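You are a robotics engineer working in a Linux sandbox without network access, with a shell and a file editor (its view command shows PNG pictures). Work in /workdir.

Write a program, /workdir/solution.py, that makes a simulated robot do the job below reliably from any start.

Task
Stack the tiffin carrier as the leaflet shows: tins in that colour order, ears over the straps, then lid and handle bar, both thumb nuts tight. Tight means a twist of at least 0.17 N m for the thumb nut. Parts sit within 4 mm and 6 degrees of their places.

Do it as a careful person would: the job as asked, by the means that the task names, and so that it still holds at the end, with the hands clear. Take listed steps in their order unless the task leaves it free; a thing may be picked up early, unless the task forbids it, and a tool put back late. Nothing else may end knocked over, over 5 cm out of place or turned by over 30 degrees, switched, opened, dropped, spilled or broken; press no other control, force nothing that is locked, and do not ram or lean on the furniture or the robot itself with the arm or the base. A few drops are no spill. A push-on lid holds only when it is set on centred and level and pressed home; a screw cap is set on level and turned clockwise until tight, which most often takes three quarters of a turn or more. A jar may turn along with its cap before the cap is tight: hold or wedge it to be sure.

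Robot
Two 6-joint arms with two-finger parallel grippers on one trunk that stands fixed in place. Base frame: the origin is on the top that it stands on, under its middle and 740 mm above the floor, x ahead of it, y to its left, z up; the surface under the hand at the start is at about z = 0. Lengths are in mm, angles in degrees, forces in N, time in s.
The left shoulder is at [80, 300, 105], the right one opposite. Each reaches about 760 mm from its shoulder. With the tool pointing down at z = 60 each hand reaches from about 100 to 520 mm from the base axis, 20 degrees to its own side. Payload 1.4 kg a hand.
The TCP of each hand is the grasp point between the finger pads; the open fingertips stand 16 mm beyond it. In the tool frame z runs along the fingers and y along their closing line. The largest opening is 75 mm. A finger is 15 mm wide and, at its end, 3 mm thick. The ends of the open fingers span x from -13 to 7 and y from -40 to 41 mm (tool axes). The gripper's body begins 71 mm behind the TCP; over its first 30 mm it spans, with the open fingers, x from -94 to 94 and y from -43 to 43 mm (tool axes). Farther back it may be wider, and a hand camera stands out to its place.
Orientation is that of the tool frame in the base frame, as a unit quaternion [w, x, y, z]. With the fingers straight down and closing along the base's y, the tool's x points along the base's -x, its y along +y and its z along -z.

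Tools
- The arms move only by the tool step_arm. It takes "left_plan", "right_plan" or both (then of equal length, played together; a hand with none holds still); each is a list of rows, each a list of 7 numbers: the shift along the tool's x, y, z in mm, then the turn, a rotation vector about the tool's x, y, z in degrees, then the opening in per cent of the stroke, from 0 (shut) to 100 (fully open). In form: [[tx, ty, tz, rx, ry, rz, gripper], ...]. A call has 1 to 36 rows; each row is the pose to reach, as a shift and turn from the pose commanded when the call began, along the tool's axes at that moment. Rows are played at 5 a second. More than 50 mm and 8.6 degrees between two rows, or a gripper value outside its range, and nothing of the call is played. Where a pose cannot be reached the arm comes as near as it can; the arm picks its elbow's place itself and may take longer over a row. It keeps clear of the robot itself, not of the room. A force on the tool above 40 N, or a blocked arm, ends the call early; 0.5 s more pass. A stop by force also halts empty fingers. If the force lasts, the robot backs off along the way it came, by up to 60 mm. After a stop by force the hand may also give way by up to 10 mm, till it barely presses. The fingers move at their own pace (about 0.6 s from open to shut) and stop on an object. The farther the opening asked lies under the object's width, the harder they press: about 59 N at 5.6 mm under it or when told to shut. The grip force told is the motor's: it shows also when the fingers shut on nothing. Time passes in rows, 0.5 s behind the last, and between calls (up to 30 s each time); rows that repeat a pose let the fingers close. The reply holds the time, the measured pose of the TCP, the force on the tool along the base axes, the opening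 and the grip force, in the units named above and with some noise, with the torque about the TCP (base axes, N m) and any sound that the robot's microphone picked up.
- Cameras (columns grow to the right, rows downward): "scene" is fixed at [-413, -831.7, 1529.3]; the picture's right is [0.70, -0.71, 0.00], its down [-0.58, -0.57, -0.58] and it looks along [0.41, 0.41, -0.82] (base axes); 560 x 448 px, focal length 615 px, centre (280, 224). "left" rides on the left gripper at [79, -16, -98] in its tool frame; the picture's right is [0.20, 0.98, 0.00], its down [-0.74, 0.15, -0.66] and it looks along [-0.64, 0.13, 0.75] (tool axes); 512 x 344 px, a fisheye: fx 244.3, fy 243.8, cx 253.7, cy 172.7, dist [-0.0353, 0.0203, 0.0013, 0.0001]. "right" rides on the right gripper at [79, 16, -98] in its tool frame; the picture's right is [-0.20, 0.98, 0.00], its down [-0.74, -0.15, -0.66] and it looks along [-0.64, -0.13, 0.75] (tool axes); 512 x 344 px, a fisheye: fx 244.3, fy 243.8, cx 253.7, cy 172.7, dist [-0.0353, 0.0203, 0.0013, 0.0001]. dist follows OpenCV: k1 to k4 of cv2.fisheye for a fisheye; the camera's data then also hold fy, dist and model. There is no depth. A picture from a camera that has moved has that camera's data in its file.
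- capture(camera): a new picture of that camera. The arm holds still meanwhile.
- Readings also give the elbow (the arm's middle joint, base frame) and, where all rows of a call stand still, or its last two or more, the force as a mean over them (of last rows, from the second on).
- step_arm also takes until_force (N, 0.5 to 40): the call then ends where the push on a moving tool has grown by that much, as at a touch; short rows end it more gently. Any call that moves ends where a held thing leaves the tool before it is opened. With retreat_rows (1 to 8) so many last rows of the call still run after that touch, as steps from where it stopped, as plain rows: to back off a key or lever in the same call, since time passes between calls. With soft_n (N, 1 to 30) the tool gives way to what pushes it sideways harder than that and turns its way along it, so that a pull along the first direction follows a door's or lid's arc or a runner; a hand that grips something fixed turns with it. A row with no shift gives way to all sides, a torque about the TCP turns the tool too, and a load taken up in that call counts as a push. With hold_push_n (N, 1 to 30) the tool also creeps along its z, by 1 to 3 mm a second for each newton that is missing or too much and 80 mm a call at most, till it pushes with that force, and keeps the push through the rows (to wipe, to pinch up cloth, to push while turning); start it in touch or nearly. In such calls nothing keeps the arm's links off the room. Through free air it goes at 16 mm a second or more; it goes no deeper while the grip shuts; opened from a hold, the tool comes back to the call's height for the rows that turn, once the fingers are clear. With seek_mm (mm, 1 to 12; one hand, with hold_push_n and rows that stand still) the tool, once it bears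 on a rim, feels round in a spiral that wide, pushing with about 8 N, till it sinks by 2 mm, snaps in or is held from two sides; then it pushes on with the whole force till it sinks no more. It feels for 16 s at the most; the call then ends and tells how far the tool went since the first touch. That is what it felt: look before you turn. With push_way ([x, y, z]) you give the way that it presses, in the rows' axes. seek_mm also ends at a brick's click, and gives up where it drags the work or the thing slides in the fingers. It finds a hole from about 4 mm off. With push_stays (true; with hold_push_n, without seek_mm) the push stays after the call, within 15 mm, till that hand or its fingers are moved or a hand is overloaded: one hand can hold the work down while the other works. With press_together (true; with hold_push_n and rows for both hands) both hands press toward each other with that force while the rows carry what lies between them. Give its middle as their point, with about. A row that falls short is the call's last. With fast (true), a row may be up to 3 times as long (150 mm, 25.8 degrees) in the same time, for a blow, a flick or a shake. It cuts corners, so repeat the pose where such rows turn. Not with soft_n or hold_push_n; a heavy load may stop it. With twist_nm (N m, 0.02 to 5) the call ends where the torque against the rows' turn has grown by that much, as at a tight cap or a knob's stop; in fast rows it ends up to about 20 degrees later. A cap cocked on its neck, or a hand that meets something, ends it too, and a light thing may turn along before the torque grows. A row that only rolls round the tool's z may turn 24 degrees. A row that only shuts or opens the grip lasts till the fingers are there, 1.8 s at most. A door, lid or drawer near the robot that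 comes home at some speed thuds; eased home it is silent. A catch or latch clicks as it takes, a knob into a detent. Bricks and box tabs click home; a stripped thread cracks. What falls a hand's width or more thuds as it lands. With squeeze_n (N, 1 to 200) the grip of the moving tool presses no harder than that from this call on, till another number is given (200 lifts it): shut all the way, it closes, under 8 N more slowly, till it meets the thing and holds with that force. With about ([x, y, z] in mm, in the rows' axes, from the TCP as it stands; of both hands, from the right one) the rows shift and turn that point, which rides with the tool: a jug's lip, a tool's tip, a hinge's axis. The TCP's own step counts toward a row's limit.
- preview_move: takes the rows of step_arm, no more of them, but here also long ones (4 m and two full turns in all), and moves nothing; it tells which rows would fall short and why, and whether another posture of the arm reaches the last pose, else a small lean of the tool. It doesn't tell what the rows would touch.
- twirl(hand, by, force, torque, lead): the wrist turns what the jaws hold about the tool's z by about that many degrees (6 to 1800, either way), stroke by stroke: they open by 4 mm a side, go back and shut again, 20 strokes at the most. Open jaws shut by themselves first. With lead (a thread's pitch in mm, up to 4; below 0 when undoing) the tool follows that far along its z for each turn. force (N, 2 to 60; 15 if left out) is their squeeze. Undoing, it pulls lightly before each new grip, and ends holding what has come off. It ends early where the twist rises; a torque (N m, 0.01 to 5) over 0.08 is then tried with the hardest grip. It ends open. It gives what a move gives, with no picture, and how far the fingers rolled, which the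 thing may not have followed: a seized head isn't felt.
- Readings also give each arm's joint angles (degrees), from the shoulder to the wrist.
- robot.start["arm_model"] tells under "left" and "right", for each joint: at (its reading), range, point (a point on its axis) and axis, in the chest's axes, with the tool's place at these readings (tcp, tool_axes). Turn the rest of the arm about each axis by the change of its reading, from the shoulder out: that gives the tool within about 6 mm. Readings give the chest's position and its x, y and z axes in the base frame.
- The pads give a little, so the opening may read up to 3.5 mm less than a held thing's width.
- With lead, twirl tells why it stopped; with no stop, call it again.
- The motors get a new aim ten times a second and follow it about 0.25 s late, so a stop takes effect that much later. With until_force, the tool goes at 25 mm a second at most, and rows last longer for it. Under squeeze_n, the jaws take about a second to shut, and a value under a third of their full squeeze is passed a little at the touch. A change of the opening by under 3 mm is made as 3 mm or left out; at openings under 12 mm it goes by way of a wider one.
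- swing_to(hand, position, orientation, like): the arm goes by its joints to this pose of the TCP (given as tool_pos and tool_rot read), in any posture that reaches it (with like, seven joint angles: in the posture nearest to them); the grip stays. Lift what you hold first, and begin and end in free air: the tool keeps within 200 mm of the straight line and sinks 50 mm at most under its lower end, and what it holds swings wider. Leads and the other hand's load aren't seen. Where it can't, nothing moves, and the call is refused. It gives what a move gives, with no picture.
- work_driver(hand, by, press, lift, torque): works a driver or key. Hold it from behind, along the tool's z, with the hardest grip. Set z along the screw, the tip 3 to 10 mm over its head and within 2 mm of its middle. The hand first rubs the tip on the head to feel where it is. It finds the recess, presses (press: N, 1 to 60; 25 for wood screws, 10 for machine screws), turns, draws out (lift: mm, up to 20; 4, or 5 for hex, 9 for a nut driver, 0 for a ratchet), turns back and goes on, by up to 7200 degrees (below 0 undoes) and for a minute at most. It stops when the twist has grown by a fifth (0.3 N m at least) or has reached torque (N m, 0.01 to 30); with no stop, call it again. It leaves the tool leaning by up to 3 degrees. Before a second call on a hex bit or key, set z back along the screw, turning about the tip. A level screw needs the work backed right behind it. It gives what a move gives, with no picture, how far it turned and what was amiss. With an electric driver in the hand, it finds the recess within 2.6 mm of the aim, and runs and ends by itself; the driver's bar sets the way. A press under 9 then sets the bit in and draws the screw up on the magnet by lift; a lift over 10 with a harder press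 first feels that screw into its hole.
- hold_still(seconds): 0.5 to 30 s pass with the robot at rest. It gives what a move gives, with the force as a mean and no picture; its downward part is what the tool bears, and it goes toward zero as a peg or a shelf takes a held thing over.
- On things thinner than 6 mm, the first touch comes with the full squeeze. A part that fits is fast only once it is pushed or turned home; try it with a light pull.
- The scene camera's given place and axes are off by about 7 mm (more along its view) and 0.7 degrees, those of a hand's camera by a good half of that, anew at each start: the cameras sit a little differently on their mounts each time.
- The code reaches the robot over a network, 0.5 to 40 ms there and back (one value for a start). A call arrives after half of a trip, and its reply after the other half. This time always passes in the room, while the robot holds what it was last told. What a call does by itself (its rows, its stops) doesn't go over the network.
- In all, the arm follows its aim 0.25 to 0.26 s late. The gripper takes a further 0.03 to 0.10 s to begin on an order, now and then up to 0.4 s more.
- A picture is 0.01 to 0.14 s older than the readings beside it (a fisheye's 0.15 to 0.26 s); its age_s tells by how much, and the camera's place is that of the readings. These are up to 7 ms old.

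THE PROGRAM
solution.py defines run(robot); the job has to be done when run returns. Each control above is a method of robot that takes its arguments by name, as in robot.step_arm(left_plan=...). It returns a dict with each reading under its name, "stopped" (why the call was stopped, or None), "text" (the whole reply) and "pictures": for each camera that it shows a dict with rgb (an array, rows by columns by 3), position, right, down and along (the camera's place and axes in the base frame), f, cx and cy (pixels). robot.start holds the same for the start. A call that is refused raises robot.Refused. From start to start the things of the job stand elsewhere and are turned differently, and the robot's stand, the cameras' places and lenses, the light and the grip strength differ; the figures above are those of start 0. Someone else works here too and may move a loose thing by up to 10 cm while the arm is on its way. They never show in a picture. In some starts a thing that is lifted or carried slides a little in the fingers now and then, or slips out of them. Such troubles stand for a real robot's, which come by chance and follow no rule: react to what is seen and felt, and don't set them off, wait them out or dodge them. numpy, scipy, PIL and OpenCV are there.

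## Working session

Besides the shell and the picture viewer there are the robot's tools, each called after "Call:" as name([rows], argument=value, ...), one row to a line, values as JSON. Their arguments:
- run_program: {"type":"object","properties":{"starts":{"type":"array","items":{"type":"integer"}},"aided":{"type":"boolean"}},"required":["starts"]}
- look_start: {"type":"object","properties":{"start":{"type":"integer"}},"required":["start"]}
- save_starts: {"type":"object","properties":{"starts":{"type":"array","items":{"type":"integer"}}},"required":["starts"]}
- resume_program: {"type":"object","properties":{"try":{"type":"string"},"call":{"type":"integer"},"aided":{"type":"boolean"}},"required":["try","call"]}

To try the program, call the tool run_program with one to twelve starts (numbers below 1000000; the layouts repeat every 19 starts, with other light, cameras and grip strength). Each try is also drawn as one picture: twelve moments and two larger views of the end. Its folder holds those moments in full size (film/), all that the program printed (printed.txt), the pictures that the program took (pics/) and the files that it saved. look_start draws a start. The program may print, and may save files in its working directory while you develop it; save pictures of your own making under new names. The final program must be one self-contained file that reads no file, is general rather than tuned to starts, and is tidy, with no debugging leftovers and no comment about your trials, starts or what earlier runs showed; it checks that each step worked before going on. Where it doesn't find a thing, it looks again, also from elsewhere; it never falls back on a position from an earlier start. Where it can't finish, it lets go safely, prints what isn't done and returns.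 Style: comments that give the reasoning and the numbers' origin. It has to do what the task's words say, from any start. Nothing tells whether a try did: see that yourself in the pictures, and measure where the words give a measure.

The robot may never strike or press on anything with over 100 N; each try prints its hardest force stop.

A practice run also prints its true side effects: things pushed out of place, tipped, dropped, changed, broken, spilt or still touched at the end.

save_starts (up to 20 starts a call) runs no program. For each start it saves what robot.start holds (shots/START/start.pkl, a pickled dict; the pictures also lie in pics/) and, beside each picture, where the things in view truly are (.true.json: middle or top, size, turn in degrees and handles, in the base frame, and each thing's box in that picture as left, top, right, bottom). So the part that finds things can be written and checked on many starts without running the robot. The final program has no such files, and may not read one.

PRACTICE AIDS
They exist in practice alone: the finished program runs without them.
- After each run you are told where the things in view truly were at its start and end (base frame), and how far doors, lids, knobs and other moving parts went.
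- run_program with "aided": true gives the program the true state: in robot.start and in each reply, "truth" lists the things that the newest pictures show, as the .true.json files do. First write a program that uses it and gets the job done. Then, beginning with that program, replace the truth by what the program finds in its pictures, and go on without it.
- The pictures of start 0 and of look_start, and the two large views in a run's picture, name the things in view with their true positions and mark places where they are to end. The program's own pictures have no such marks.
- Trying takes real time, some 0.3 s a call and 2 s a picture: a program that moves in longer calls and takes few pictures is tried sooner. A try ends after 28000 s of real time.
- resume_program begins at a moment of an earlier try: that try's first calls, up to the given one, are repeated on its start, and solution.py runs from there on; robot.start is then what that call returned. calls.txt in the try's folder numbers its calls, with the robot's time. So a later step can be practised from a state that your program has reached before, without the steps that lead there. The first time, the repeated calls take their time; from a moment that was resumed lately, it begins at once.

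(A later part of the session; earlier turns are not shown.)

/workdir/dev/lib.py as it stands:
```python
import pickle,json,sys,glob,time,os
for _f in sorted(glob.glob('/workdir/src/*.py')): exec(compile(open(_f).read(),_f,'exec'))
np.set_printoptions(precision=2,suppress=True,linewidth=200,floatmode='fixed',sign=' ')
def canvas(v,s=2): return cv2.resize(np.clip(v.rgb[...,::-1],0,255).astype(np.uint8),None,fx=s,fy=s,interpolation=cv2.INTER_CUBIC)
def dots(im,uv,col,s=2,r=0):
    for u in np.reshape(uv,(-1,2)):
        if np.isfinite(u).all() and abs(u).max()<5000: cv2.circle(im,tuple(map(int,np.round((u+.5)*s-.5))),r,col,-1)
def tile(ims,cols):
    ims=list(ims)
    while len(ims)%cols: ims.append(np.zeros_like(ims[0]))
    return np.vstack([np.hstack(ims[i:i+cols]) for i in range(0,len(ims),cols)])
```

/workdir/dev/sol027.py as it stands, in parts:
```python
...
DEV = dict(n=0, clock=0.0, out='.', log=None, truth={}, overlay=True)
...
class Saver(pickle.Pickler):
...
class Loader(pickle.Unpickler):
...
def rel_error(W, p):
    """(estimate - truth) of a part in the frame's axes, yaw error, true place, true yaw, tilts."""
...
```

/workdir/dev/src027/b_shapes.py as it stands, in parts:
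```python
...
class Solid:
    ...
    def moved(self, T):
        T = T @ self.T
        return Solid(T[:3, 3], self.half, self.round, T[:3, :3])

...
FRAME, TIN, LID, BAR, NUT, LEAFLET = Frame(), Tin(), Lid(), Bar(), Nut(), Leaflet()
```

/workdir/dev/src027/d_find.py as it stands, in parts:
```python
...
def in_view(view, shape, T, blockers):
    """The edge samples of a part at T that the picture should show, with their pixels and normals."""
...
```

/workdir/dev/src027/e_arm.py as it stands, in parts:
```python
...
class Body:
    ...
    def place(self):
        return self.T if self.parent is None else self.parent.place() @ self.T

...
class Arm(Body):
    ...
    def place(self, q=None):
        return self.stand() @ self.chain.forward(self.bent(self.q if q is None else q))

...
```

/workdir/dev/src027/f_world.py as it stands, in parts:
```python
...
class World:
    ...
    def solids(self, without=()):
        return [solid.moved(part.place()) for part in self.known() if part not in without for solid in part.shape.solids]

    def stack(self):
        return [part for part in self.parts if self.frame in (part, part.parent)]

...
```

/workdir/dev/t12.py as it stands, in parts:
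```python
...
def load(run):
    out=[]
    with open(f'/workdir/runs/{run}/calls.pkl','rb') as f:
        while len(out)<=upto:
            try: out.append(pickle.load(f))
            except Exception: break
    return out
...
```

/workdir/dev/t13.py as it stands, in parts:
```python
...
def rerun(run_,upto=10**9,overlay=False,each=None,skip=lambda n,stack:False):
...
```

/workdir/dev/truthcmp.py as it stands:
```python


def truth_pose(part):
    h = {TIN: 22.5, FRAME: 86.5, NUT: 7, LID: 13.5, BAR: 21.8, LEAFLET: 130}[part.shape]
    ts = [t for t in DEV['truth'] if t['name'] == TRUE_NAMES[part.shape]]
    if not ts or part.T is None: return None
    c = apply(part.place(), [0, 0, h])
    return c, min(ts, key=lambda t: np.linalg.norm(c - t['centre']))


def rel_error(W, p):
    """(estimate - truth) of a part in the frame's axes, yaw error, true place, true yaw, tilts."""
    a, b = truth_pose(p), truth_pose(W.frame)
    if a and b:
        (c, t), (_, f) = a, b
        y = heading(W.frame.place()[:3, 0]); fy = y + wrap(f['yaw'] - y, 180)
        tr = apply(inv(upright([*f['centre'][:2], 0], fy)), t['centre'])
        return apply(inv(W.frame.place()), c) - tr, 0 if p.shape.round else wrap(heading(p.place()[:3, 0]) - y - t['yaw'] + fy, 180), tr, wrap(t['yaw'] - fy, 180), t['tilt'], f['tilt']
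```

```bash
cd /workdir; cat dev/ovs.py; rm -f /tmp/a.jpg; python3 dev/ovs.py /tmp/a.jpg 2 027_start22:733,772 027_start24:564 027_start36:878,904,972
```

```text
import sys,cv2,numpy as np,glob
# usage: ovs.py out cols run:call run:call ...
out,cols=sys.argv[1],int(sys.argv[2]); ims=[]
for a in sys.argv[3:]:
    r,cs=a.split(':')
    for c in cs.split(','):
        im=cv2.imread(glob.glob(f'/workdir/runs/{r}/ov/{int(c):04d}.jpg')[0]); cv2.putText(im,f'{r}:{c}',(5,20),0,.7,(0,255,255),2); ims.append(im)
while len(ims)%cols: ims.append(np.zeros_like(ims[0]))
cv2.imwrite(out,np.vstack([np.hstack(ims[i:i+cols]) for i in range(0,len(ims),cols)]))
```

View /tmp/a.jpg

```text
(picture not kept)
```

```bash
cd /workdir; grep -ah "heard" runs/027_*/dev.txt | cut -c1-200 | head; awk '$1>=850 && $1<=1060' runs/027_start36/dev.txt | grep -a "REL" | cut -c1-120 | head -30; echo; grep -a "dipped\|CHECKP\|look l" runs/027_start31/dev.txt | cut -c1-190 | sed -n 5,60p
```

```text
855 1261s   REL nut err [-0.01  0.27 -0.03] 0.00 true [ 68.01  -0.19 170.00] 6.00 tilt 0 0
855 1261s   REL nut err [0.30 0.24 0.37] 0.00 true [-69.01   0.20 170.00] -38.00 tilt 0 0
878 1280s   REL nut err [-1.01  0.31 -0.03] 0.00 true [ 69.01  -0.20 170.00] -22.00 tilt 0 0
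878 1280s   REL nut err [-0.70 -0.76  0.29] 0.00 true [-67.99   1.19 170.00] -38.00 tilt 0 0
900 1298s   REL nut err [-1.26 -1.13 -0.01] 0.00 true [ 69.25   1.25 170.00] -35.00 tilt 0 0
900 1298s   REL nut err [-0.32  0.56  0.25] 0.00 true [-68.36  -0.15 170.00] -37.00 tilt 0 0
902 1300s   REL nut err [-1.27  0.06 -0.01] 0.00 true [ 69.26   0.04 170.00] -36.00 tilt 0 0
902 1300s   REL nut err [-0.33 -0.65  0.24] 0.00 true [-68.35   1.05 170.00] -38.00 tilt 0 0
904 1302s   REL nut err [-1.28  0.04 -0.03] 0.00 true [ 69.26   0.04 170.00] -36.00 tilt 0 0
904 1302s   REL nut err [-0.31 -0.67  0.23] 0.00 true [-68.35   1.05 170.00] -38.00 tilt 0 0
914 1318s   REL nut err [-0.76  0.26  2.11] 0.00 true [ 69.26   0.04 170.00] -36.00 tilt 0 0
914 1318s   REL nut err [-0.11 -0.69  0.04] 0.00 true [-68.35   1.05 170.00] -38.00 tilt 0 0
917 1324s   REL nut err [-0.59  0.15  0.63] 0.00 true [ 69.26   0.04 170.00] -36.00 tilt 0 0
917 1324s   REL nut err [-0.11 -0.70  0.05] 0.00 true [-68.35   1.05 170.00] -38.00 tilt 0 0
920 1326s   REL nut err [-0.62  0.24  0.68] 0.00 true [ 69.26   0.04 170.00] -36.00 tilt 0 0
920 1326s   REL nut err [-0.12 -0.70  0.06] 0.00 true [-68.35   1.05 170.00] -38.00 tilt 0 0
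927 1334s   REL nut err [-0.63  0.34  0.59] 0.00 true [ 69.26   0.04 170.00] -36.00 tilt 0 0
927 1334s   REL nut err [-0.12 -0.70  0.06] 0.00 true [-68.35   1.05 170.00] -38.00 tilt 0 0
932 1344s   REL nut err [-0.64  0.35  0.66] 0.00 true [ 69.26   0.04 170.00] -36.00 tilt 0 0
932 1344s   REL nut err [ 0.08 -0.74 -0.07] 0.00 true [-68.35   1.05 170.00] -38.00 tilt 0 0
937 1352s   REL nut err [-0.61  0.33  0.77] 0.00 true [ 69.26   0.04 170.00] -36.00 tilt 0 0
937 1352s   REL nut err [ 0.06 -0.76 -0.18] 0.00 true [-68.35   1.05 170.00] -38.00 tilt 0 0
956 1368s   REL nut err [-0.62  0.28  0.77] 0.00 true [ 69.26   0.04 170.00] -36.00 tilt 0 0
956 1368s   REL nut err [ 0.07 -0.76 -0.17] 0.00 true [-68.35   1.05 170.00] -38.00 tilt 0 0
968 1378s   REL nut err [0.16 0.12 0.81] 0.00 true [ 68.45   0.24 170.00] -37.00 tilt 0 0
968 1378s   REL nut err [ 1.15  0.72 -0.18] 0.00 true [-69.42  -0.44 170.00] -37.00 tilt 0 0
970 1380s   REL nut err [0.15 0.12 0.78] 0.00 true [ 68.45   0.24 170.00] -37.00 tilt 0 0
970 1380s   REL nut err [ 1.15  0.73 -0.18] 0.00 true [-69.42  -0.44 170.00] -37.00 tilt 0 0
972 1382s   REL nut err [ 0.36 -0.87  0.77] 0.00 true [ 68.24   1.21 170.00] -37.00 tilt 0 0
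972 1382s   REL nut err [ 1.11  0.74 -0.28] 0.00 true [-69.42  -0.44 170.00] -37.00 tilt 0 0

34 61s CHECKPOINT 2
68 97s dipped tin [0.00 0.00 0.00] seen [  0.39   0.75 -11.29   0.36   0.19  -8.76] tilt 1.5 [-2.2, -1.2, -2.3]
79 105s dipped tin [0.00 0.00 0.00] seen [ 0.61 -0.20 -9.52  0.58  1.08 -7.25] tilt 1.2 [-0.5, 0.1, -0.1]
95 124s CHECKPOINT 3
138 166s dipped tin [0.00 0.00 0.00] seen [ 0.36  0.63 -5.81  0.35  0.72 -7.19] tilt 0.7 [-0.6, 0.9, -0.1]
146 172s dipped tin [0.00 0.00 0.00] seen [ -0.41  -0.11  -7.13  -0.45  -0.05 -10.05] tilt 1.4 [-1.2, -1.3, -1.6]
160 188s CHECKPOINT 4
189 220s dipped tin [0.00 0.00 0.00] seen [-0.03  0.24 -8.49 -0.04 -0.08 -9.70] tilt 0.5 [-0.8, -0.9, -2.3]
201 229s dipped tin [0.00 0.00 0.00] seen [ 0.71 -0.03  0.45  0.71 -0.70  0.49] tilt 0.1 [-0.3, 0.3, 1.9]
205 236s look l 0.6 tin1:0.82/128/22 tin2:0.85/112/25 lea5:1.00/51/9 fra4:0.68/102/3 | tin0:0.55/60/-1
207 238s look l 0.4 tin1:0.87/61/3 tin2:0.88/114/10 lea5:1.00/50/2 fra4:0.69/96/4 | tin0:0.46/52/-1
212 241s look l 0.3 tin1:0.94/60/5 tin2:0.86/113/7 lea5:1.00/50/0 fra4:0.63/104/3 | tin0:0.43/51/-1
217 245s dipped tin [0.00 0.00 0.00] seen [ 1.08 -1.04  0.18  1.08 -0.83  0.34] tilt 1.3 [-1.4, -3.0, 0.4]
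220 248s look l 0.3 tin1:0.96/54/9 tin2:0.88/117/5 lea5:1.00/50/1 fra4:0.64/107/1 | tin0:0.46/54/-1
228 254s dipped tin [-0.31  0.60  0.15] seen [ 0.24 -0.19  0.28  0.24 -0.34  0.32] tilt 0.9 [-0.6, -0.7, 0.5]
231 256s look l 0.4 tin1:0.93/69/12 tin2:0.87/108/10 lea5:1.00/50/4 fra4:0.67/98/2 | tin0:0.44/53/-1
236 260s look l 0.4 tin1:0.91/74/14 tin2:0.91/117/2 lea5:1.00/50/1 fra4:0.63/102/1 | tin0:0.49/53/-1
247 268s dipped tin [-0.44  0.21 -0.84] seen [ 0.56  0.74 -1.93  0.55 -1.27 -1.50] tilt 1.4 [-2.0, -1.8, -1.3]
250 271s look l 0.3 tin1:0.88/57/6 tin2:0.97/113/4 lea5:1.00/49/1 fra4:0.65/103/1 | tin0:0.48/52/-1
261 279s look l 0.3 tin1:0.90/58/7 tin2:0.95/112/4 lea5:1.00/49/0 fra4:0.64/100/1 | tin0:0.43/51/-1
267 283s dipped tin [0.16 0.25 0.85] seen [ 1.31 -0.75  0.91  1.29  1.45  0.56] tilt 1.9 [-3.3, -4.4, -0.8]
270 286s look l 0.4 tin1:0.84/61/5 tin2:0.95/108/3 lea5:1.00/49/0 fra4:0.64/101/1 | tin0:0.45/51/-1
275 289s look l 0.4 tin1:0.87/61/6 tin2:0.94/112/3 lea5:1.00/49/1 fra4:0.62/101/1 | tin0:0.42/51/-1
280 293s dipped tin [-0.26  1.35 -0.16] seen [ 1.11 -0.04 -0.45  1.10  0.51  0.12] tilt 1.7 [-1.9, -1.8, -0.4]
283 296s look l 0.3 tin1:0.88/62/13 tin2:0.88/113/6 lea5:1.00/49/3 fra4:0.69/105/1 | tin0:0.45/49/-1
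311 316s look l 0.4 tin1:0.91/52/4 tin2:0.91/113/2 lea5:1.00/49/1 fra4:0.69/106/1 | tin0:0.38/51/-1
316 320s dipped tin [ 1.00 -0.93  0.68] seen [ 0.93 -1.83 -1.64  0.92  0.03 -2.12] tilt 2.6 [-3.1, -2.8, -0.5]
319 322s look l 0.4 tin1:0.91/55/12 tin2:0.88/109/7 lea5:1.00/49/2 fra4:0.70/101/0 | tin0:0.43/51/-1
324 326s look l 0.4 tin1:0.92/49/3 tin2:0.88/113/3 lea5:1.00/49/0 fra4:0.60/108/0 | tin0:0.43/51/-1
334 334s dipped tin [ 1.54 -1.94 -0.13] seen [ 1.25 -3.26  0.57  1.25 -3.29  0.72] tilt 2.2 [-3.5, -3.6, -0.2]
337 336s look l 0.4 tin1:0.91/56/7 tin2:0.91/113/7 lea5:1.00/49/1 fra4:0.56/109/0 | tin0:0.43/51/-1
345 342s look l 0.4 tin1:0.83/52/13 tin2:0.86/113/2 lea5:1.00/49/1 fra4:0.72/103/1 | tin0:0.45/51/-1
352 347s look l 0.4 tin1:0.89/61/5 tin2:0.89/112/2 lea5:1.00/49/0 fra4:0.69/99/0 | tin0:0.40/51/-1
357 351s dipped tin [-1.27  1.49  0.67] seen [ 1.15 -0.07  0.84  1.14  1.73  0.40] tilt 1.1 [-2.7, -1.4, 0.2]
360 354s look l 0.4 tin1:0.89/52/16 tin2:0.92/116/2 lea5:1.00/49/2 fra4:0.66/110/1 | tin0:0.43/51/-1
371 362s look l 0.3 tin1:0.88/70/7 tin2:0.89/115/1 lea5:1.00/49/1 fra4:0.63/103/0 | tin0:0.42/51/-1
378 367s dipped tin [-0.50  1.04 -0.63] seen [-0.24  0.61 -3.85 -0.25 -0.92 -4.33] tilt 1.1 [-1.8, -0.8, -1.7]
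398 389s CHECKPOINT 5
430 423s CHECKPOINT 6
434 432s look l 0.3 lid3:0.74/33/9 tin2:0.91/20/4 bar6:1.00/52/9 lea5:1.00/44/12 fra4:0.76/101/3 | tin0:0.54/39/-1
441 439s look l 0.3 lid3:0.68/32/25 tin2:0.94/34/6 tin0:0.65/29/5 bar6:0.84/29/1 lea5:1.00/41/3 fra4:0.82/104/2 | 
444 443s look l 0.4 tin2:0.88/31/5 tin0:0.79/32/1 bar6:0.90/28/6 nut7:0.86/66/10 nut8:0.89/70/4 fra4:0.81/90/2 | 
450 450s look l 0.2 bar6:1.00/51/6 nut7:0.88/66/1 nut8:0.97/71/0 fra4:0.89/81/3 | 
488 488s dipped handle bar [0.00 0.00 0.00] seen [-1.30 -0.37 -8.82 -1.31 -0.06 -7.20] tilt 1.1 [-0.4, -0.7, -0.8]
498 499s CHECKPOINT 7
502 506s look l 0.3 lid3:0.89/25/0 tin1:0.67/41/5 tin2:0.66/27/4 nut7:0.90/66/4 nut8:0.93/66/2 fra4:0.77/90/2 lea5:1.00/50/1 | tin0:0.60/50/-1 bar6:0.27/20/-1
505 510s look l 0.5 nut7:0.91/65/0 | nut7:0.04/65/-1
508 514s look l 0.2 nut7:0.91/66/1 nut8:0.92/71/1 fra4:0.72/42/1 | 
552 559s dipped thumb nut [0.00 0.00 0.00] seen [-0.87 -0.35 -5.72] tilt 0.5 [-0.9, -2.5, -1.1]
690 884s CHECKPOINT 8
694 892s look l 0.1 nut8:0.97/66/1 | 
697 896s look l 0.1 nut8:0.96/65/1 | 
701 902s look l 0.1 nut8:0.98/66/1 | 
707 908s look l 0.1 nut8:0.93/36/0 | 
710 912s look l 0.3 lid3:0.71/22/8 tin2:0.77/20/5 nut8:0.96/35/0 fra4:0.85/70/11 | bar6:0.56/25/-1
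716 918s look l 0.2 lid3:0.74/21/9 nut8:1.00/66/1 bar6:0.61/21/34 fra4:0.85/65/7 | 
```

```bash
cd /workdir; for r in runs/027_*; do echo "== $r"; grep -a "dipped tin" $r/dev.txt | sed 's/dipped tin//; s/\[0.00 0.00 0.00\]//' | cut -d' ' -f1,3- | sed 's/  */ /g' | cut -c1-100 | paste - - | head -4; done; awk '$1>=186 && $1<=230' runs/027_start31/dev.txt | grep -a "REL\|aim" | cut -c1-150
```

```text
== runs/027_start16
66 seen [ 1.20 0.11 -9.06 1.13 -0.60 -4.63] tilt 1.9 [-1.3, 0.0, -2.5]	75 seen [ 1.41 -0.46 -9.86 1.34 -0.13 -5.55] tilt 1.8 [-0.8, -0.3, -0.7]
129 seen [ 0.22 0.95 -4.51 0.20 0.00 -6.85] tilt 1.0 [-0.4, -0.2, -1.3]	141 seen [-0.05 0.75 -5.50 -0.12 0.31 -9.92] tilt 1.9 [-0.7, -0.7, -1.3]
184 seen [ 1.01 0.28 -5.14 0.97 0.57 -8.25] tilt 1.4 [-1.6, -1.4, -1.4]	196 seen [ 0.86 -0.12 -3.56 0.82 0.34 -7.02] tilt 1.5 [-1.4, -1.2, -0.9]
== runs/027_start2
61 seen [-0.00 -1.17 -9.22 -0.04 -1.29 -5.99] tilt 1.4 [-0.6, -1.6, -1.5]	71 seen [ 0.35 0.05 -8.76 0.33 0.24 -6.12] tilt 1.2 [-1.3, -1.8, -1.0]
117 seen [ 0.30 0.81 -7.07 0.25 0.48 -10.65] tilt 1.5 [-1.1, -0.6, -1.3]	128 seen [ 0.50 0.26 -6.79 0.47 0.79 -9.57] tilt 1.2 [-0.4, -0.2, -2.1]
209 seen [ 0.72 0.28 -9.61 0.70 0.62 -11.67] tilt 0.9 [-0.8, -0.7, -1.6]	228 seen [-0.09 -0.18 -4.63 -0.09 -0.39 -4.79] tilt 0.3 [0.8, -1.5, -1.3]
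== runs/027_start20
138 seen [ 0.30 -1.50 -7.07 0.29 -1.03 -5.76] tilt 1.3 [-0.7, 0.0, -1.4]	147 seen [ 0.94 -0.42 -6.82 0.93 -0.99 -5.26] tilt 1.0 [-1.3, -1.1, -1.5]
203 seen [-0.69 -0.31 -5.30 -0.71 0.05 -8.06] tilt 1.3 [-0.4, -0.2, 0.0]	216 seen [ 0.88 -1.56 1.25 0.88 -0.88 0.43] tilt 0.5 [-3.1, -0.3, 2.6]
232 seen [ 0.42 -1.74 -5.61 0.29 3.05 -8.97] tilt 1.6 [-0.4, -0.2, -0.6]	279 seen [ 0.63 0.64 -5.38 0.62 0.18 -6.60] tilt 0.8 [-0.1, 1.2, -0.8]
290 seen [ 0.26 0.73 -5.07 0.24 0.51 -7.07] tilt 1.3 [-1.1, 0.1, -1.3]	
== runs/027_start22
74 seen [ 0.20 1.30 -7.51 0.18 0.53 -5.12] tilt 1.4 [-1.2, -0.2, -1.0]	85 seen [-0.27 -0.06 3.24 -0.27 0.67 2.94] tilt 0.3 [-2.5, -1.6, 3.0]
97 seen [ 0.48 0.55 -10.01 0.41 -0.51 -5.74] tilt 1.8 [-0.6, -0.7, -1.9]	155 seen [ 0.22 -0.48 -11.41 0.18 -0.18 -7.97] tilt 1.4 [-2.4, -0.3, -2.3]
163 seen [ 0.44 0.16 -9.93 0.39 -0.46 -6.23] tilt 1.5 [-0.6, -0.6, -0.7]	215 seen [ 0.04 0.92 -5.61 0.03 1.12 -7.86] tilt 1.0 [-0.1, -1.0, -0.8]
226 seen [ 0.43 1.07 -6.45 0.39 0.49 -9.77] tilt 1.4 [-0.7, -0.4, -1.4]	
== runs/027_start24
75 seen [-0.03 -1.05 -7.76 -0.05 -2.13 -9.29] tilt 1.5 [-1.0, -0.6, -1.1]	83 seen [-0.16 -0.70 -7.52 -0.18 -1.02 -9.49] tilt 1.9 [-1.3, 0.6, -1.0]
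133 seen [ 0.31 0.41 -8.42 0.30 0.08 -9.56] tilt 2.0 [0.0, -0.6, -0.8]	152 seen [-0.12 1.59 -7.63 -0.13 0.70 -9.30] tilt 2.1 [-1.5, -0.5, -0.4]
193 seen [ 0.46 0.11 -6.27 0.46 0.05 -7.55] tilt 1.3 [-0.1, -0.6, -1.1]	204 seen [ 0.66 0.87 -8.07 0.65 0.51 -9.71] tilt 2.1 [-1.4, -0.1, -1.5]
== runs/027_start28
139 seen [-0.38 -0.23 -8.54 -0.40 -0.63 -6.44] tilt 1.2 [-1.2, -1.2, -1.6]	151 seen [ 0.31 -0.36 -8.36 0.29 0.04 -6.01] tilt 1.2 [-0.2, -0.1, -1.0]
200 seen [ 0.22 -1.85 -9.33 0.14 2.86 -8.55] tilt 1.0 [-1.7, -2.0, -2.1]	209 seen [-0.24 0.88 -5.33 -0.25 0.30 -6.23] tilt 1.2 [-0.3, -0.4, -0.8]
258 seen [ 0.25 1.29 -6.18 0.25 1.48 -7.64] tilt 1.4 [0.3, -0.5, -1.5]	269 seen [-0.45 0.56 -5.73 -0.45 0.48 -6.40] tilt 0.5 [-0.9, -0.7, -1.5]
== runs/027_start31
68 seen [ 0.39 0.75 -11.29 0.36 0.19 -8.76] tilt 1.5 [-2.2, -1.2, -2.3]	79 seen [ 0.61 -0.20 -9.52 0.58 1.08 -7.25] tilt 1.2 [-0.5, 0.1, -0.1]
138 seen [ 0.36 0.63 -5.81 0.35 0.72 -7.19] tilt 0.7 [-0.6, 0.9, -0.1]	146 seen [ -0.41 -0.11 -7.13 -0.45 -0.05 -10.05] tilt 1.4 [-1.2, -1.3, -1.6]
189 seen [-0.03 0.24 -8.49 -0.04 -0.08 -9.70] tilt 0.5 [-0.8, -0.9, -2.3]	201 seen [ 0.71 -0.03 0.45 0.71 -0.70 0.49] tilt 0.1 [-0.3, 0.3, 1.9]
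217 seen [ 1.08 -1.04 0.18 1.08 -0.83 0.34] tilt 1.3 [-1.4, -3.0, 0.4]	228 [-0.31 0.60 0.15] seen [ 0.24 -0.19 0.28 0.24 -0.34 0.32] tilt 0.9 [-0.6, -0.7, 0.5]
== runs/027_start33
89 seen [-0.08 0.05 -7.70 -0.10 0.44 -9.73] tilt 1.4 [-1.2, -0.5, -0.4]	102 seen [-0.11 -0.02 -7.80 -0.12 0.38 -9.73] tilt 1.2 [-1.6, -0.7, -3.0]
160 seen [ 0.10 0.04 -8.25 0.10 -0.40 -9.71] tilt 1.1 [-1.5, -0.8, -1.6]	171 seen [-0.49 0.99 -6.90 -0.50 0.45 -8.45] tilt 1.1 [-0.6, -0.9, -0.8]
236 seen [-0.02 -1.63 -7.71 -0.03 -1.00 -9.28] tilt 1.1 [-1.1, -0.9, -1.7]	246 seen [ 0.82 -1.31 0.90 0.82 -1.18 1.03] tilt 0.2 [-0.8, -0.4, 2.3]
262 seen [ 0.30 -0.17 -6.19 0.30 -0.56 -7.06] tilt 0.7 [-1.2, -1.5, -0.3]	
== runs/027_start34
68 seen [ 0.22 0.02 -9.78 0.19 -0.98 -7.61] tilt 1.5 [-1.0, 0.3, -2.8]	79 seen [ 0.52 -0.19 -6.95 0.50 -1.09 -5.26] tilt 1.3 [-1.3, -0.3, -0.4]
125 seen [ 0.62 1.24 -6.82 0.61 -0.30 -8.16] tilt 0.9 [-0.2, -0.8, -0.6]	144 seen [-0.93 1.21 -5.86 -0.96 0.81 -8.43] tilt 1.4 [-0.5, 0.0, -1.7]
181 seen [-0.54 -0.33 -5.25 -0.56 -0.27 -7.34] tilt 1.4 [-0.1, -0.6, -1.5]	196 seen [ 0.24 -0.13 -6.17 0.23 -0.10 -7.84] tilt 1.4 [-1.5, 0.2, -1.1]
== runs/027_start36
131 seen [ 0.21 0.81 -5.87 0.20 -0.49 -6.92] tilt 1.1 [-0.4, -1.0, -0.2]	143 seen [ 0.69 -2.18 1.58 0.68 -0.21 1.93] tilt 0.5 [-3.3, -1.1, 1.8]
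160 seen [ 0.14 0.15 -6.57 0.14 -0.39 -6.90] tilt 1.8 [-1.5, 0.2, -1.2]	219 seen [ 0.63 -1.78 -8.01 0.62 -1.50 -9.49] tilt 1.3 [-0.4, -0.3, 0.0]
227 seen [ -0.50 1.05 -8.41 -0.51 0.72 -10.26] tilt 1.9 [-1.0, -0.9, -1.5]	267 seen [ 0.44 0.21 -5.96 0.43 0.02 -7.36] tilt 1.4 [-0.3, -0.1, -0.7]
285 seen [ 0.05 0.32 -6.00 0.04 0.26 -7.78] tilt 1.5 [-0.9, -1.3, -0.8]	
== runs/027_start7
84 seen [ 0.57 0.89 -6.83 0.55 0.64 -9.15] tilt 1.0 [-2.0, -1.1, -0.9]	97 seen [ 0.11 0.59 -7.63 0.07 1.34 -10.99] tilt 1.5 [-2.7, -0.3, -2.5]
154 seen [ 0.33 -0.39 -6.96 0.26 -0.13 -11.07] tilt 1.8 [-1.0, 0.0, -1.5]	168 seen [-0.14 0.06 -5.14 -0.17 0.71 -7.98] tilt 1.2 [0.2, 0.2, 0.1]
212 seen [ 0.99 1.94 -7.80 0.98 1.48 -9.90] tilt 0.9 [-1.4, -0.5, -1.3]	220 seen [ 0.34 0.23 -6.60 0.31 0.77 -9.55] tilt 1.3 [-1.1, -1.6, -2.5]
== runs/027_start8
82 seen [ 0.17 -1.24 -8.39 0.15 -0.97 -6.19] tilt 1.1 [-0.6, -0.6, -1.0]	91 seen [ 0.49 -1.19 -7.67 0.47 -0.81 -5.55] tilt 1.4 [0.7, -0.4, -0.5]
175 seen [ 0.64 1.00 -6.67 0.62 0.82 -8.78] tilt 1.1 [-1.0, -3.4, -1.9]	185 seen [ 0.21 0.61 -6.65 0.19 0.73 -8.45] tilt 0.9 [-0.7, -1.4, -2.2]
235 seen [ 0.19 0.57 -5.60 0.18 0.60 -7.42] tilt 1.0 [0.3, 0.2, -0.7]	244 seen [-0.08 0.60 -5.31 -0.09 0.69 -6.96] tilt 0.8 [-0.7, -1.0, -1.5]
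186 218s aim [1.4, 0.9] h 2.3
189 220s   REL tin err [ 0.99 -3.92  0.01] -1.14 true [ -1.07   3.98 159.00] 1.00 tilt 1 0
191 221s   REL tin err [ 1.05 -4.12  0.02] -1.20 true [ -1.07   3.98 159.00] 1.00 tilt 1 0
194 223s   REL tin err [ 0.90 -3.91  0.07] -1.09 true [ -0.05   3.00 153.00] 1.00 tilt 0 0
198 227s aim [1.5, 1.2, 1.4, 1.4, 0.4] h 2.2
201 229s   REL tin err [ 0.78 -4.35 -0.83] -1.28 true [ -0.07   4.00 153.00] 1.00 tilt 0 0
205 236s   REL tin err [ 0.57 -1.98  0.20] -1.29 true [ -1.07   3.98 157.00] 1.00 tilt 1 0
207 238s   REL tin err [ 0.70 -1.38  0.16] -1.32 true [ -1.07   3.98 157.00] 1.00 tilt 1 0
209 239s   REL tin err [ 0.37 -2.01  0.23] -1.33 true [ -1.07   3.98 157.00] 1.00 tilt 1 0
210 240s aim [5.0, 0.9] h 6.6
212 241s   REL tin err [-0.14 -2.06  0.24] -0.83 true [ -1.03   1.98 157.00] 1.00 tilt 0 0
214 243s   REL tin err [ 0.06 -1.62  0.00] -0.86 true [ -1.02   0.98 157.00] 1.00 tilt 0 0
214 243s aim [0.5] h 6.1
217 245s   REL tin err [ 1.12 -3.05 -0.04] -0.91 true [ -0.03   2.00 152.00] 1.00 tilt 1 0
220 248s   REL tin err [ 0.60 -1.92 -0.03] -0.79 true [  0.96   2.02 159.00] 1.00 tilt 1 0
222 249s   REL tin err [ 0.43 -2.57 -0.11] -0.75 true [  0.96   2.02 159.00] 1.00 tilt 1 0
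225 252s aim [0.9, 0.8, 2.1, 0.3] h 5.7
228 254s   REL tin err [ 1.29 -3.32 -0.00] -0.06 true [ -1.05   2.98 152.00] 0.00 tilt 1 0
```

```bash
cd /workdir; for r in runs/027_*; do echo -n "$r: "; grep -a -B1 "dipped" $r/dev.txt | grep -a REL | sed 's/.*REL \(.\)[a-z]* err \[\(.*\)\] \(\S*\) true.*/\1 \2 \3/' | awk '{printf "%s(%.1f %.1f %.1f|%.1f) ",$1,$2,$3,$4,$5}'; echo; done;  awk '$1>=170 && $1<=210' runs/027_start31/dev.txt | cut -c1-150; rm -f /tmp/a.jpg; python3 dev/ovs.py /tmp/a.jpg 2 027_start31:194,207
```

```text
runs/027_start16: t(-1.3 0.2 3.3|-0.3) t(-1.5 0.3 3.0|0.1) t(-1.3 0.2 1.4|-0.4) t(-0.8 -0.3 1.0|-0.2) t(0.1 0.9 0.4|0.1) t(-0.1 0.7 0.4|0.2) b(-0.4 -0.8 0.1|-1.0) b(-0.2 -1.4 0.1|0.1) b(0.0 -1.4 -0.6|1.1) n(0.9 0.1 -0.1|0.0) n(-0.1 0.1 -0.5|0.0) 
runs/027_start2: t(-0.1 -0.2 1.5|-0.1) t(-0.4 -0.2 1.3|0.1) t(0.1 0.7 1.2|-0.1) t(0.4 0.5 1.5|-0.8) t(0.7 -0.9 0.5|-0.9) t(0.6 -0.9 -0.0|-1.1) b(-0.3 0.6 0.6|0.3) n(-0.7 -0.6 -0.3|0.0) n(-0.8 1.3 -0.5|0.0) 
runs/027_start20: t(-0.1 -0.2 0.7|0.2) t(0.6 0.3 0.7|-0.2) t(1.2 -0.7 1.4|0.1) t(0.5 0.7 0.5|0.3) t(0.7 -0.2 1.4|2.0) t(0.3 0.1 0.1|0.8) t(0.7 -0.1 0.6|0.9) b(-1.7 -1.6 3.5|-0.3) n(0.2 -0.1 -0.8|0.0) n(-0.7 -1.0 -0.1|0.0) n(-0.9 -0.2 0.4|0.0) 
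runs/027_start22: t(-0.8 0.3 1.8|-0.3) t(-0.3 1.0 2.8|-0.7) t(-0.2 0.9 1.8|-0.5) t(-1.3 0.7 1.4|-0.9) t(-0.2 1.1 1.6|-0.2) t(-0.1 1.1 0.4|-0.9) t(0.3 0.8 0.6|-0.2) b(-0.2 0.3 2.0|-0.0) n(-1.3 -0.3 0.2|0.0) n(0.0 -0.5 -0.6|0.0) n(-0.2 -1.2 -0.0|0.0) 
runs/027_start24: t(-0.1 -1.5 0.6|-1.4) t(0.8 -0.8 0.2|-1.1) t(0.3 0.4 1.1|-0.1) t(0.8 1.2 0.2|-0.4) t(0.5 1.2 0.2|-0.0) t(0.6 0.9 0.8|-0.1) b(-0.3 0.7 0.2|-0.2) n(1.1 -1.2 -0.9|0.0) n(1.8 -1.5 -0.7|0.0) 
runs/027_start28: t(-0.3 -0.4 1.6|-0.2) t(0.4 -0.1 1.5|0.2) t(0.8 -0.4 1.2|-0.0) t(0.3 -0.5 0.9|-0.2) t(-0.2 -0.3 0.2|-0.9) t(-0.6 0.5 0.6|-1.0) b(0.8 -0.3 0.4|-0.9) n(-1.7 -0.8 -1.7|0.0) n(-1.0 -0.6 -0.7|0.0) 
runs/027_start31: t(-0.5 -0.6 2.1|0.8) t(-0.7 -0.5 2.3|1.5) t(0.3 0.6 1.6|1.0) t(-0.5 -0.1 1.1|1.0) t(1.0 -3.9 0.0|-1.1) t(0.8 -4.3 -0.8|-1.3) t(1.1 -3.0 -0.0|-0.9) t(1.3 -3.3 -0.0|-0.1) t(0.6 -1.4 -0.0|-0.8) t(0.3 -1.8 -0.6|-0.1) t(0.1 -0.9 -0.5|-0.8) t(0.9 -1.1 -0.2|-0.2) t(0.2 -0.5 -0.7|-0.0) t(0.2 -1.3 -0.7|-0.2) t(-0.2 -1.2 -0.4|-0.6) b(1.6 -0.4 -1.2|0.1) n(-0.8 0.8 -0.7|0.0) n(-0.0 2.1 -0.5|0.0) 
runs/027_start33: t(-0.2 1.3 1.4|-0.8) t(-0.2 1.3 1.9|-0.8) t(-1.0 1.9 1.1|-1.2) t(-0.6 1.8 1.0|-0.2) t(-0.1 0.8 0.6|0.3) t(1.8 -0.3 0.7|0.1) t(0.3 0.7 1.1|0.8) b(-0.9 0.8 1.4|0.2) n(0.4 -1.3 -0.8|0.0) n(1.0 -1.1 -0.1|0.0) 
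runs/027_start34: t(-1.4 1.4 2.4|-1.4) t(-0.7 1.7 1.6|-0.4) t(-0.6 1.4 1.6|-0.6) t(-1.2 2.1 1.6|-1.2) t(-0.8 0.8 0.8|-1.0) t(-1.0 0.8 0.7|-1.0) b(-0.5 1.2 0.2|-0.1) n(-1.7 0.9 0.6|0.0) n(-1.1 0.8 0.6|0.0) n(-0.9 -0.6 -0.1|0.0) n(-0.9 1.1 -0.3|0.0) 
runs/027_start36: t(0.2 1.2 0.7|-0.5) t(-1.3 1.8 1.4|-1.2) t(0.1 1.0 1.0|-0.2) t(-0.4 1.5 1.4|-0.9) t(-0.6 2.0 1.4|-1.1) t(-0.6 1.2 0.4|-1.1) t(-0.0 0.4 0.8|-1.0) b(-1.0 1.2 1.2|-0.8) n(0.8 0.3 -0.3|0.0) n(1.0 -1.2 -0.9|0.0) n(0.6 -0.1 -0.2|0.0) 
runs/027_start7: t(0.5 0.7 1.1|-0.1) t(-0.0 0.9 1.4|0.3) t(0.1 -0.2 1.1|0.1) t(-0.4 -0.6 1.1|0.3) t(0.7 -0.2 0.2|-0.2) t(0.1 -0.5 -0.4|0.2) b(0.8 0.2 1.1|0.9) n(0.3 0.7 -1.1|0.0) n(0.2 0.4 -1.1|0.0) n(-0.3 0.6 0.1|0.0) 
runs/027_start8: t(-1.4 0.2 1.8|0.1) t(-1.6 1.0 2.1|0.2) t(-0.6 -0.0 1.4|-0.1) t(-1.0 -0.2 1.1|0.1) t(-0.9 0.7 0.6|-1.0) t(-0.1 0.6 0.6|-1.0) b(0.5 0.6 -0.2|-0.1) n(1.6 -1.4 -2.3|0.0) n(1.3 0.5 -0.2|0.0) n(0.5 0.9 -0.1|0.0) 
172 205s look r 0.4 tin1:0.84/114/13 tin2:0.90/88/2 fra4:0.82/57/4 lea5:1.00/34/3 | 
172 205s   REL tin err [ 0.22 -2.67  0.57] -0.47 true [  0.00   0.00 199.00] 0.00 tilt 2 0
180 212s settle 8 [-1.26  0.89 -0.70 -0.37 -0.53  0.12]
182 213s look r 0.5 tin1:0.86/114/4 tin2:0.90/84/3 fra4:0.84/56/0 lea5:0.97/37/2 | 
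182 213s   REL tin err [ 0.40 -3.21  0.23] -0.94 true [ -3.03   1.95 206.00] 1.00 tilt 3 0
185 216s look r 0.6 tin1:0.85/115/2 tin2:0.88/89/3 lid3:1.00/19/1 fra4:0.80/46/3 lea5:1.00/32/6 | 
185 216s   REL tin err [ 1.19 -3.30  0.37] -1.08 true [ -2.07   3.96 169.00] 1.00 tilt 1 0
186 218s aim [1.4, 0.9] h 2.3
189 220s look r 0.3 tin1:0.81/114/2 tin2:0.87/97/2 lid3:0.95/19/3 fra4:0.81/35/1 lea5:0.95/36/5 | 
189 220s   REL tin err [ 0.99 -3.92  0.01] -1.14 true [ -1.07   3.98 159.00] 1.00 tilt 1 0
189 220s dipped tin [0.00 0.00 0.00] seen [-0.03  0.24 -8.49 -0.04 -0.08 -9.70] tilt 0.5 [-0.8, -0.9, -2.3]
191 221s look r 0.2 tin1:0.83/114/1 tin2:0.85/99/1 lid3:0.95/19/1 fra4:0.81/35/0 lea5:0.95/36/4 | 
191 221s   REL tin err [ 1.05 -4.12  0.02] -1.20 true [ -1.07   3.98 159.00] 1.00 tilt 1 0
194 223s look r 0.3 tin1:0.83/110/1 tin2:0.87/92/4 lid3:0.86/19/0 fra4:0.85/37/3 lea5:1.00/35/6 | 
194 223s   REL tin err [ 0.90 -3.91  0.07] -1.09 true [ -0.05   3.00 153.00] 1.00 tilt 0 0
198 227s aim [1.5, 1.2, 1.4, 1.4, 0.4] h 2.2
201 229s look r 0.3 tin1:0.85/109/2 tin2:0.88/88/5 lid3:0.90/19/1 fra4:0.83/39/2 lea5:0.97/35/4 | 
201 229s   REL tin err [ 0.78 -4.35 -0.83] -1.28 true [ -0.07   4.00 153.00] 1.00 tilt 0 0
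201 229s dipped tin [0.00 0.00 0.00] seen [ 0.71 -0.03  0.45  0.71 -0.70  0.49] tilt 0.1 [-0.3, 0.3, 1.9]
205 236s look l 0.6 tin1:0.82/128/22 tin2:0.85/112/25 lea5:1.00/51/9 fra4:0.68/102/3 | tin0:0.55/60/-1
205 236s   REL tin err [ 0.57 -1.98  0.20] -1.29 true [ -1.07   3.98 157.00] 1.00 tilt 1 0
207 238s look l 0.4 tin1:0.87/61/3 tin2:0.88/114/10 lea5:1.00/50/2 fra4:0.69/96/4 | tin0:0.46/52/-1
207 238s   REL tin err [ 0.70 -1.38  0.16] -1.32 true [ -1.07   3.98 157.00] 1.00 tilt 1 0
209 239s look r 0.3 tin1:0.84/110/5 tin2:0.86/94/6 lid3:0.90/19/7 fra4:0.78/35/4 lea5:0.95/35/9 | 
209 239s   REL tin err [ 0.37 -2.01  0.23] -1.33 true [ -1.07   3.98 157.00] 1.00 tilt 1 0
210 240s aim [5.0, 0.9] h 6.6
```

View /tmp/a.jpg

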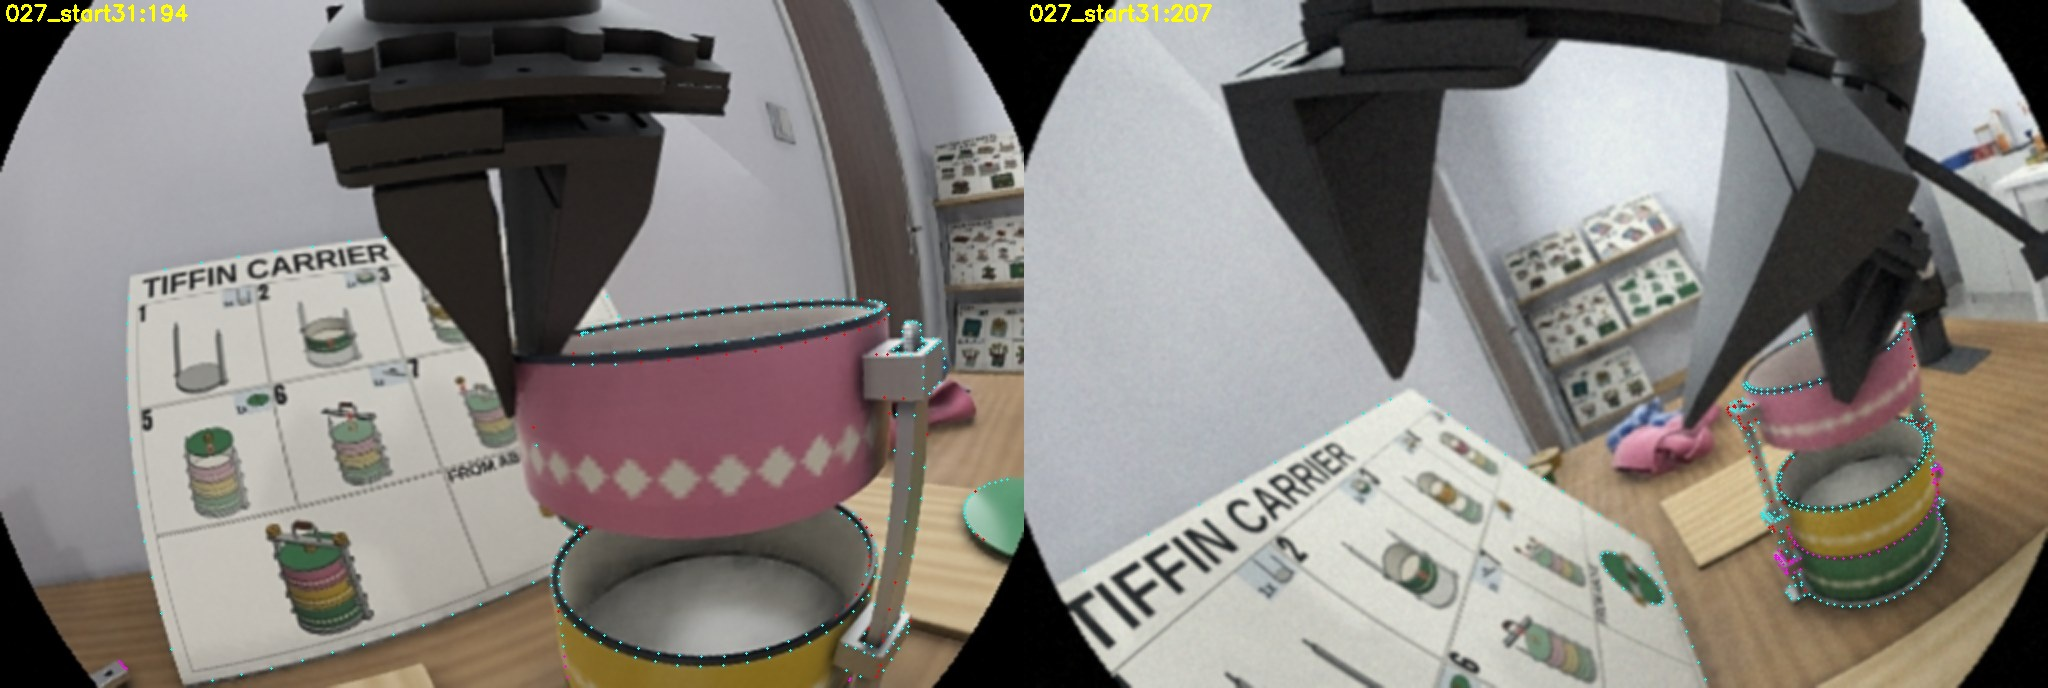

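```bash
cd /workdir; export OMP_NUM_THREADS=1 OPENBLAS_NUM_THREADS=1; cat > dev/t17.py <<'EOF'
# collects the looks at a held tin over the frame
exec(open('/workdir/dev/t13.py').read())
cases=[]
for run_ in sys.argv[2:]:
    def each(W,arm,seen,stack):
        p=arm.held
        if p and p.shape is TIN and 'offer' in stack and p in seen:
            e=rel_error(W,p)
            if e: cases.append(dict(run=run_,n=DEV['n'],view=W.view,T=p.place(),F=W.frame.place(),blockers=W.solids([p]),err=e,s=seen[p],level=len(W.stack())-1,stack=[(q.shape,q.place()) for q in W.stack()]))
    ck=sorted(int(os.path.basename(f)[:-4]) for f in glob.glob(f'/workdir/runs/{run_}/ck/*.pkl'))
    rerun(run_,ck[4],each=each)
with open(sys.argv[1],'wb') as f: Saver(f).dump(cases)
print(len(cases))
EOF
(python3 dev/t17.py /tmp/tin_a.pkl 027_start{2,7,8,16,20,22} > /tmp/d1.txt 2>&1 &); time python3 dev/t17.py /tmp/tin_b.pkl 027_start{24,28,31,33,34,36}; sleep 20; cat /tmp/d1.txt
```

```text
131
103
real	2m18.425s
user	2m14.029s
sys	0m2.936s
```

```bash
cd /workdir; export OMP_NUM_THREADS=1 OPENBLAS_NUM_THREADS=1; cat > /tmp/v.py <<'EOF'
exec(open('/workdir/dev/t13.py').read())
cases=sum((Loader(open(f,'rb')).load() for f in ('/tmp/tin_a.pkl','/tmp/tin_b.pkl')),[])
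def crop(c,T=None,s=5):
    v=c['view']; T=c['T'] if T is None else T
    im=canvas(v,s); rows,uv,n=in_view(v,TIN,T,c['blockers']); dots(im,uv,(255,255,0),s,1)
    lo,hi=np.maximum((uv.min(0)-[8,45])*s,0).astype(int),((uv.max(0)+8)*s).astype(int)
    dots(im,in_view(v,FRAME,c['F'],[x.moved(T) for x in TIN.solids])[1],(0,0,255),s,1)
    return im[lo[1]:hi[1],lo[0]:hi[0]][::-1,::-1]
if __name__=='__main__':
    c=[c for c in cases if c['run']=='027_start31' and c['n']==194][0]
    cv2.imwrite('/tmp/a.jpg',crop(c,s=8))
EOF
rm -f /tmp/a.jpg; python3 /tmp/v.py
```

```text
(no output)
```

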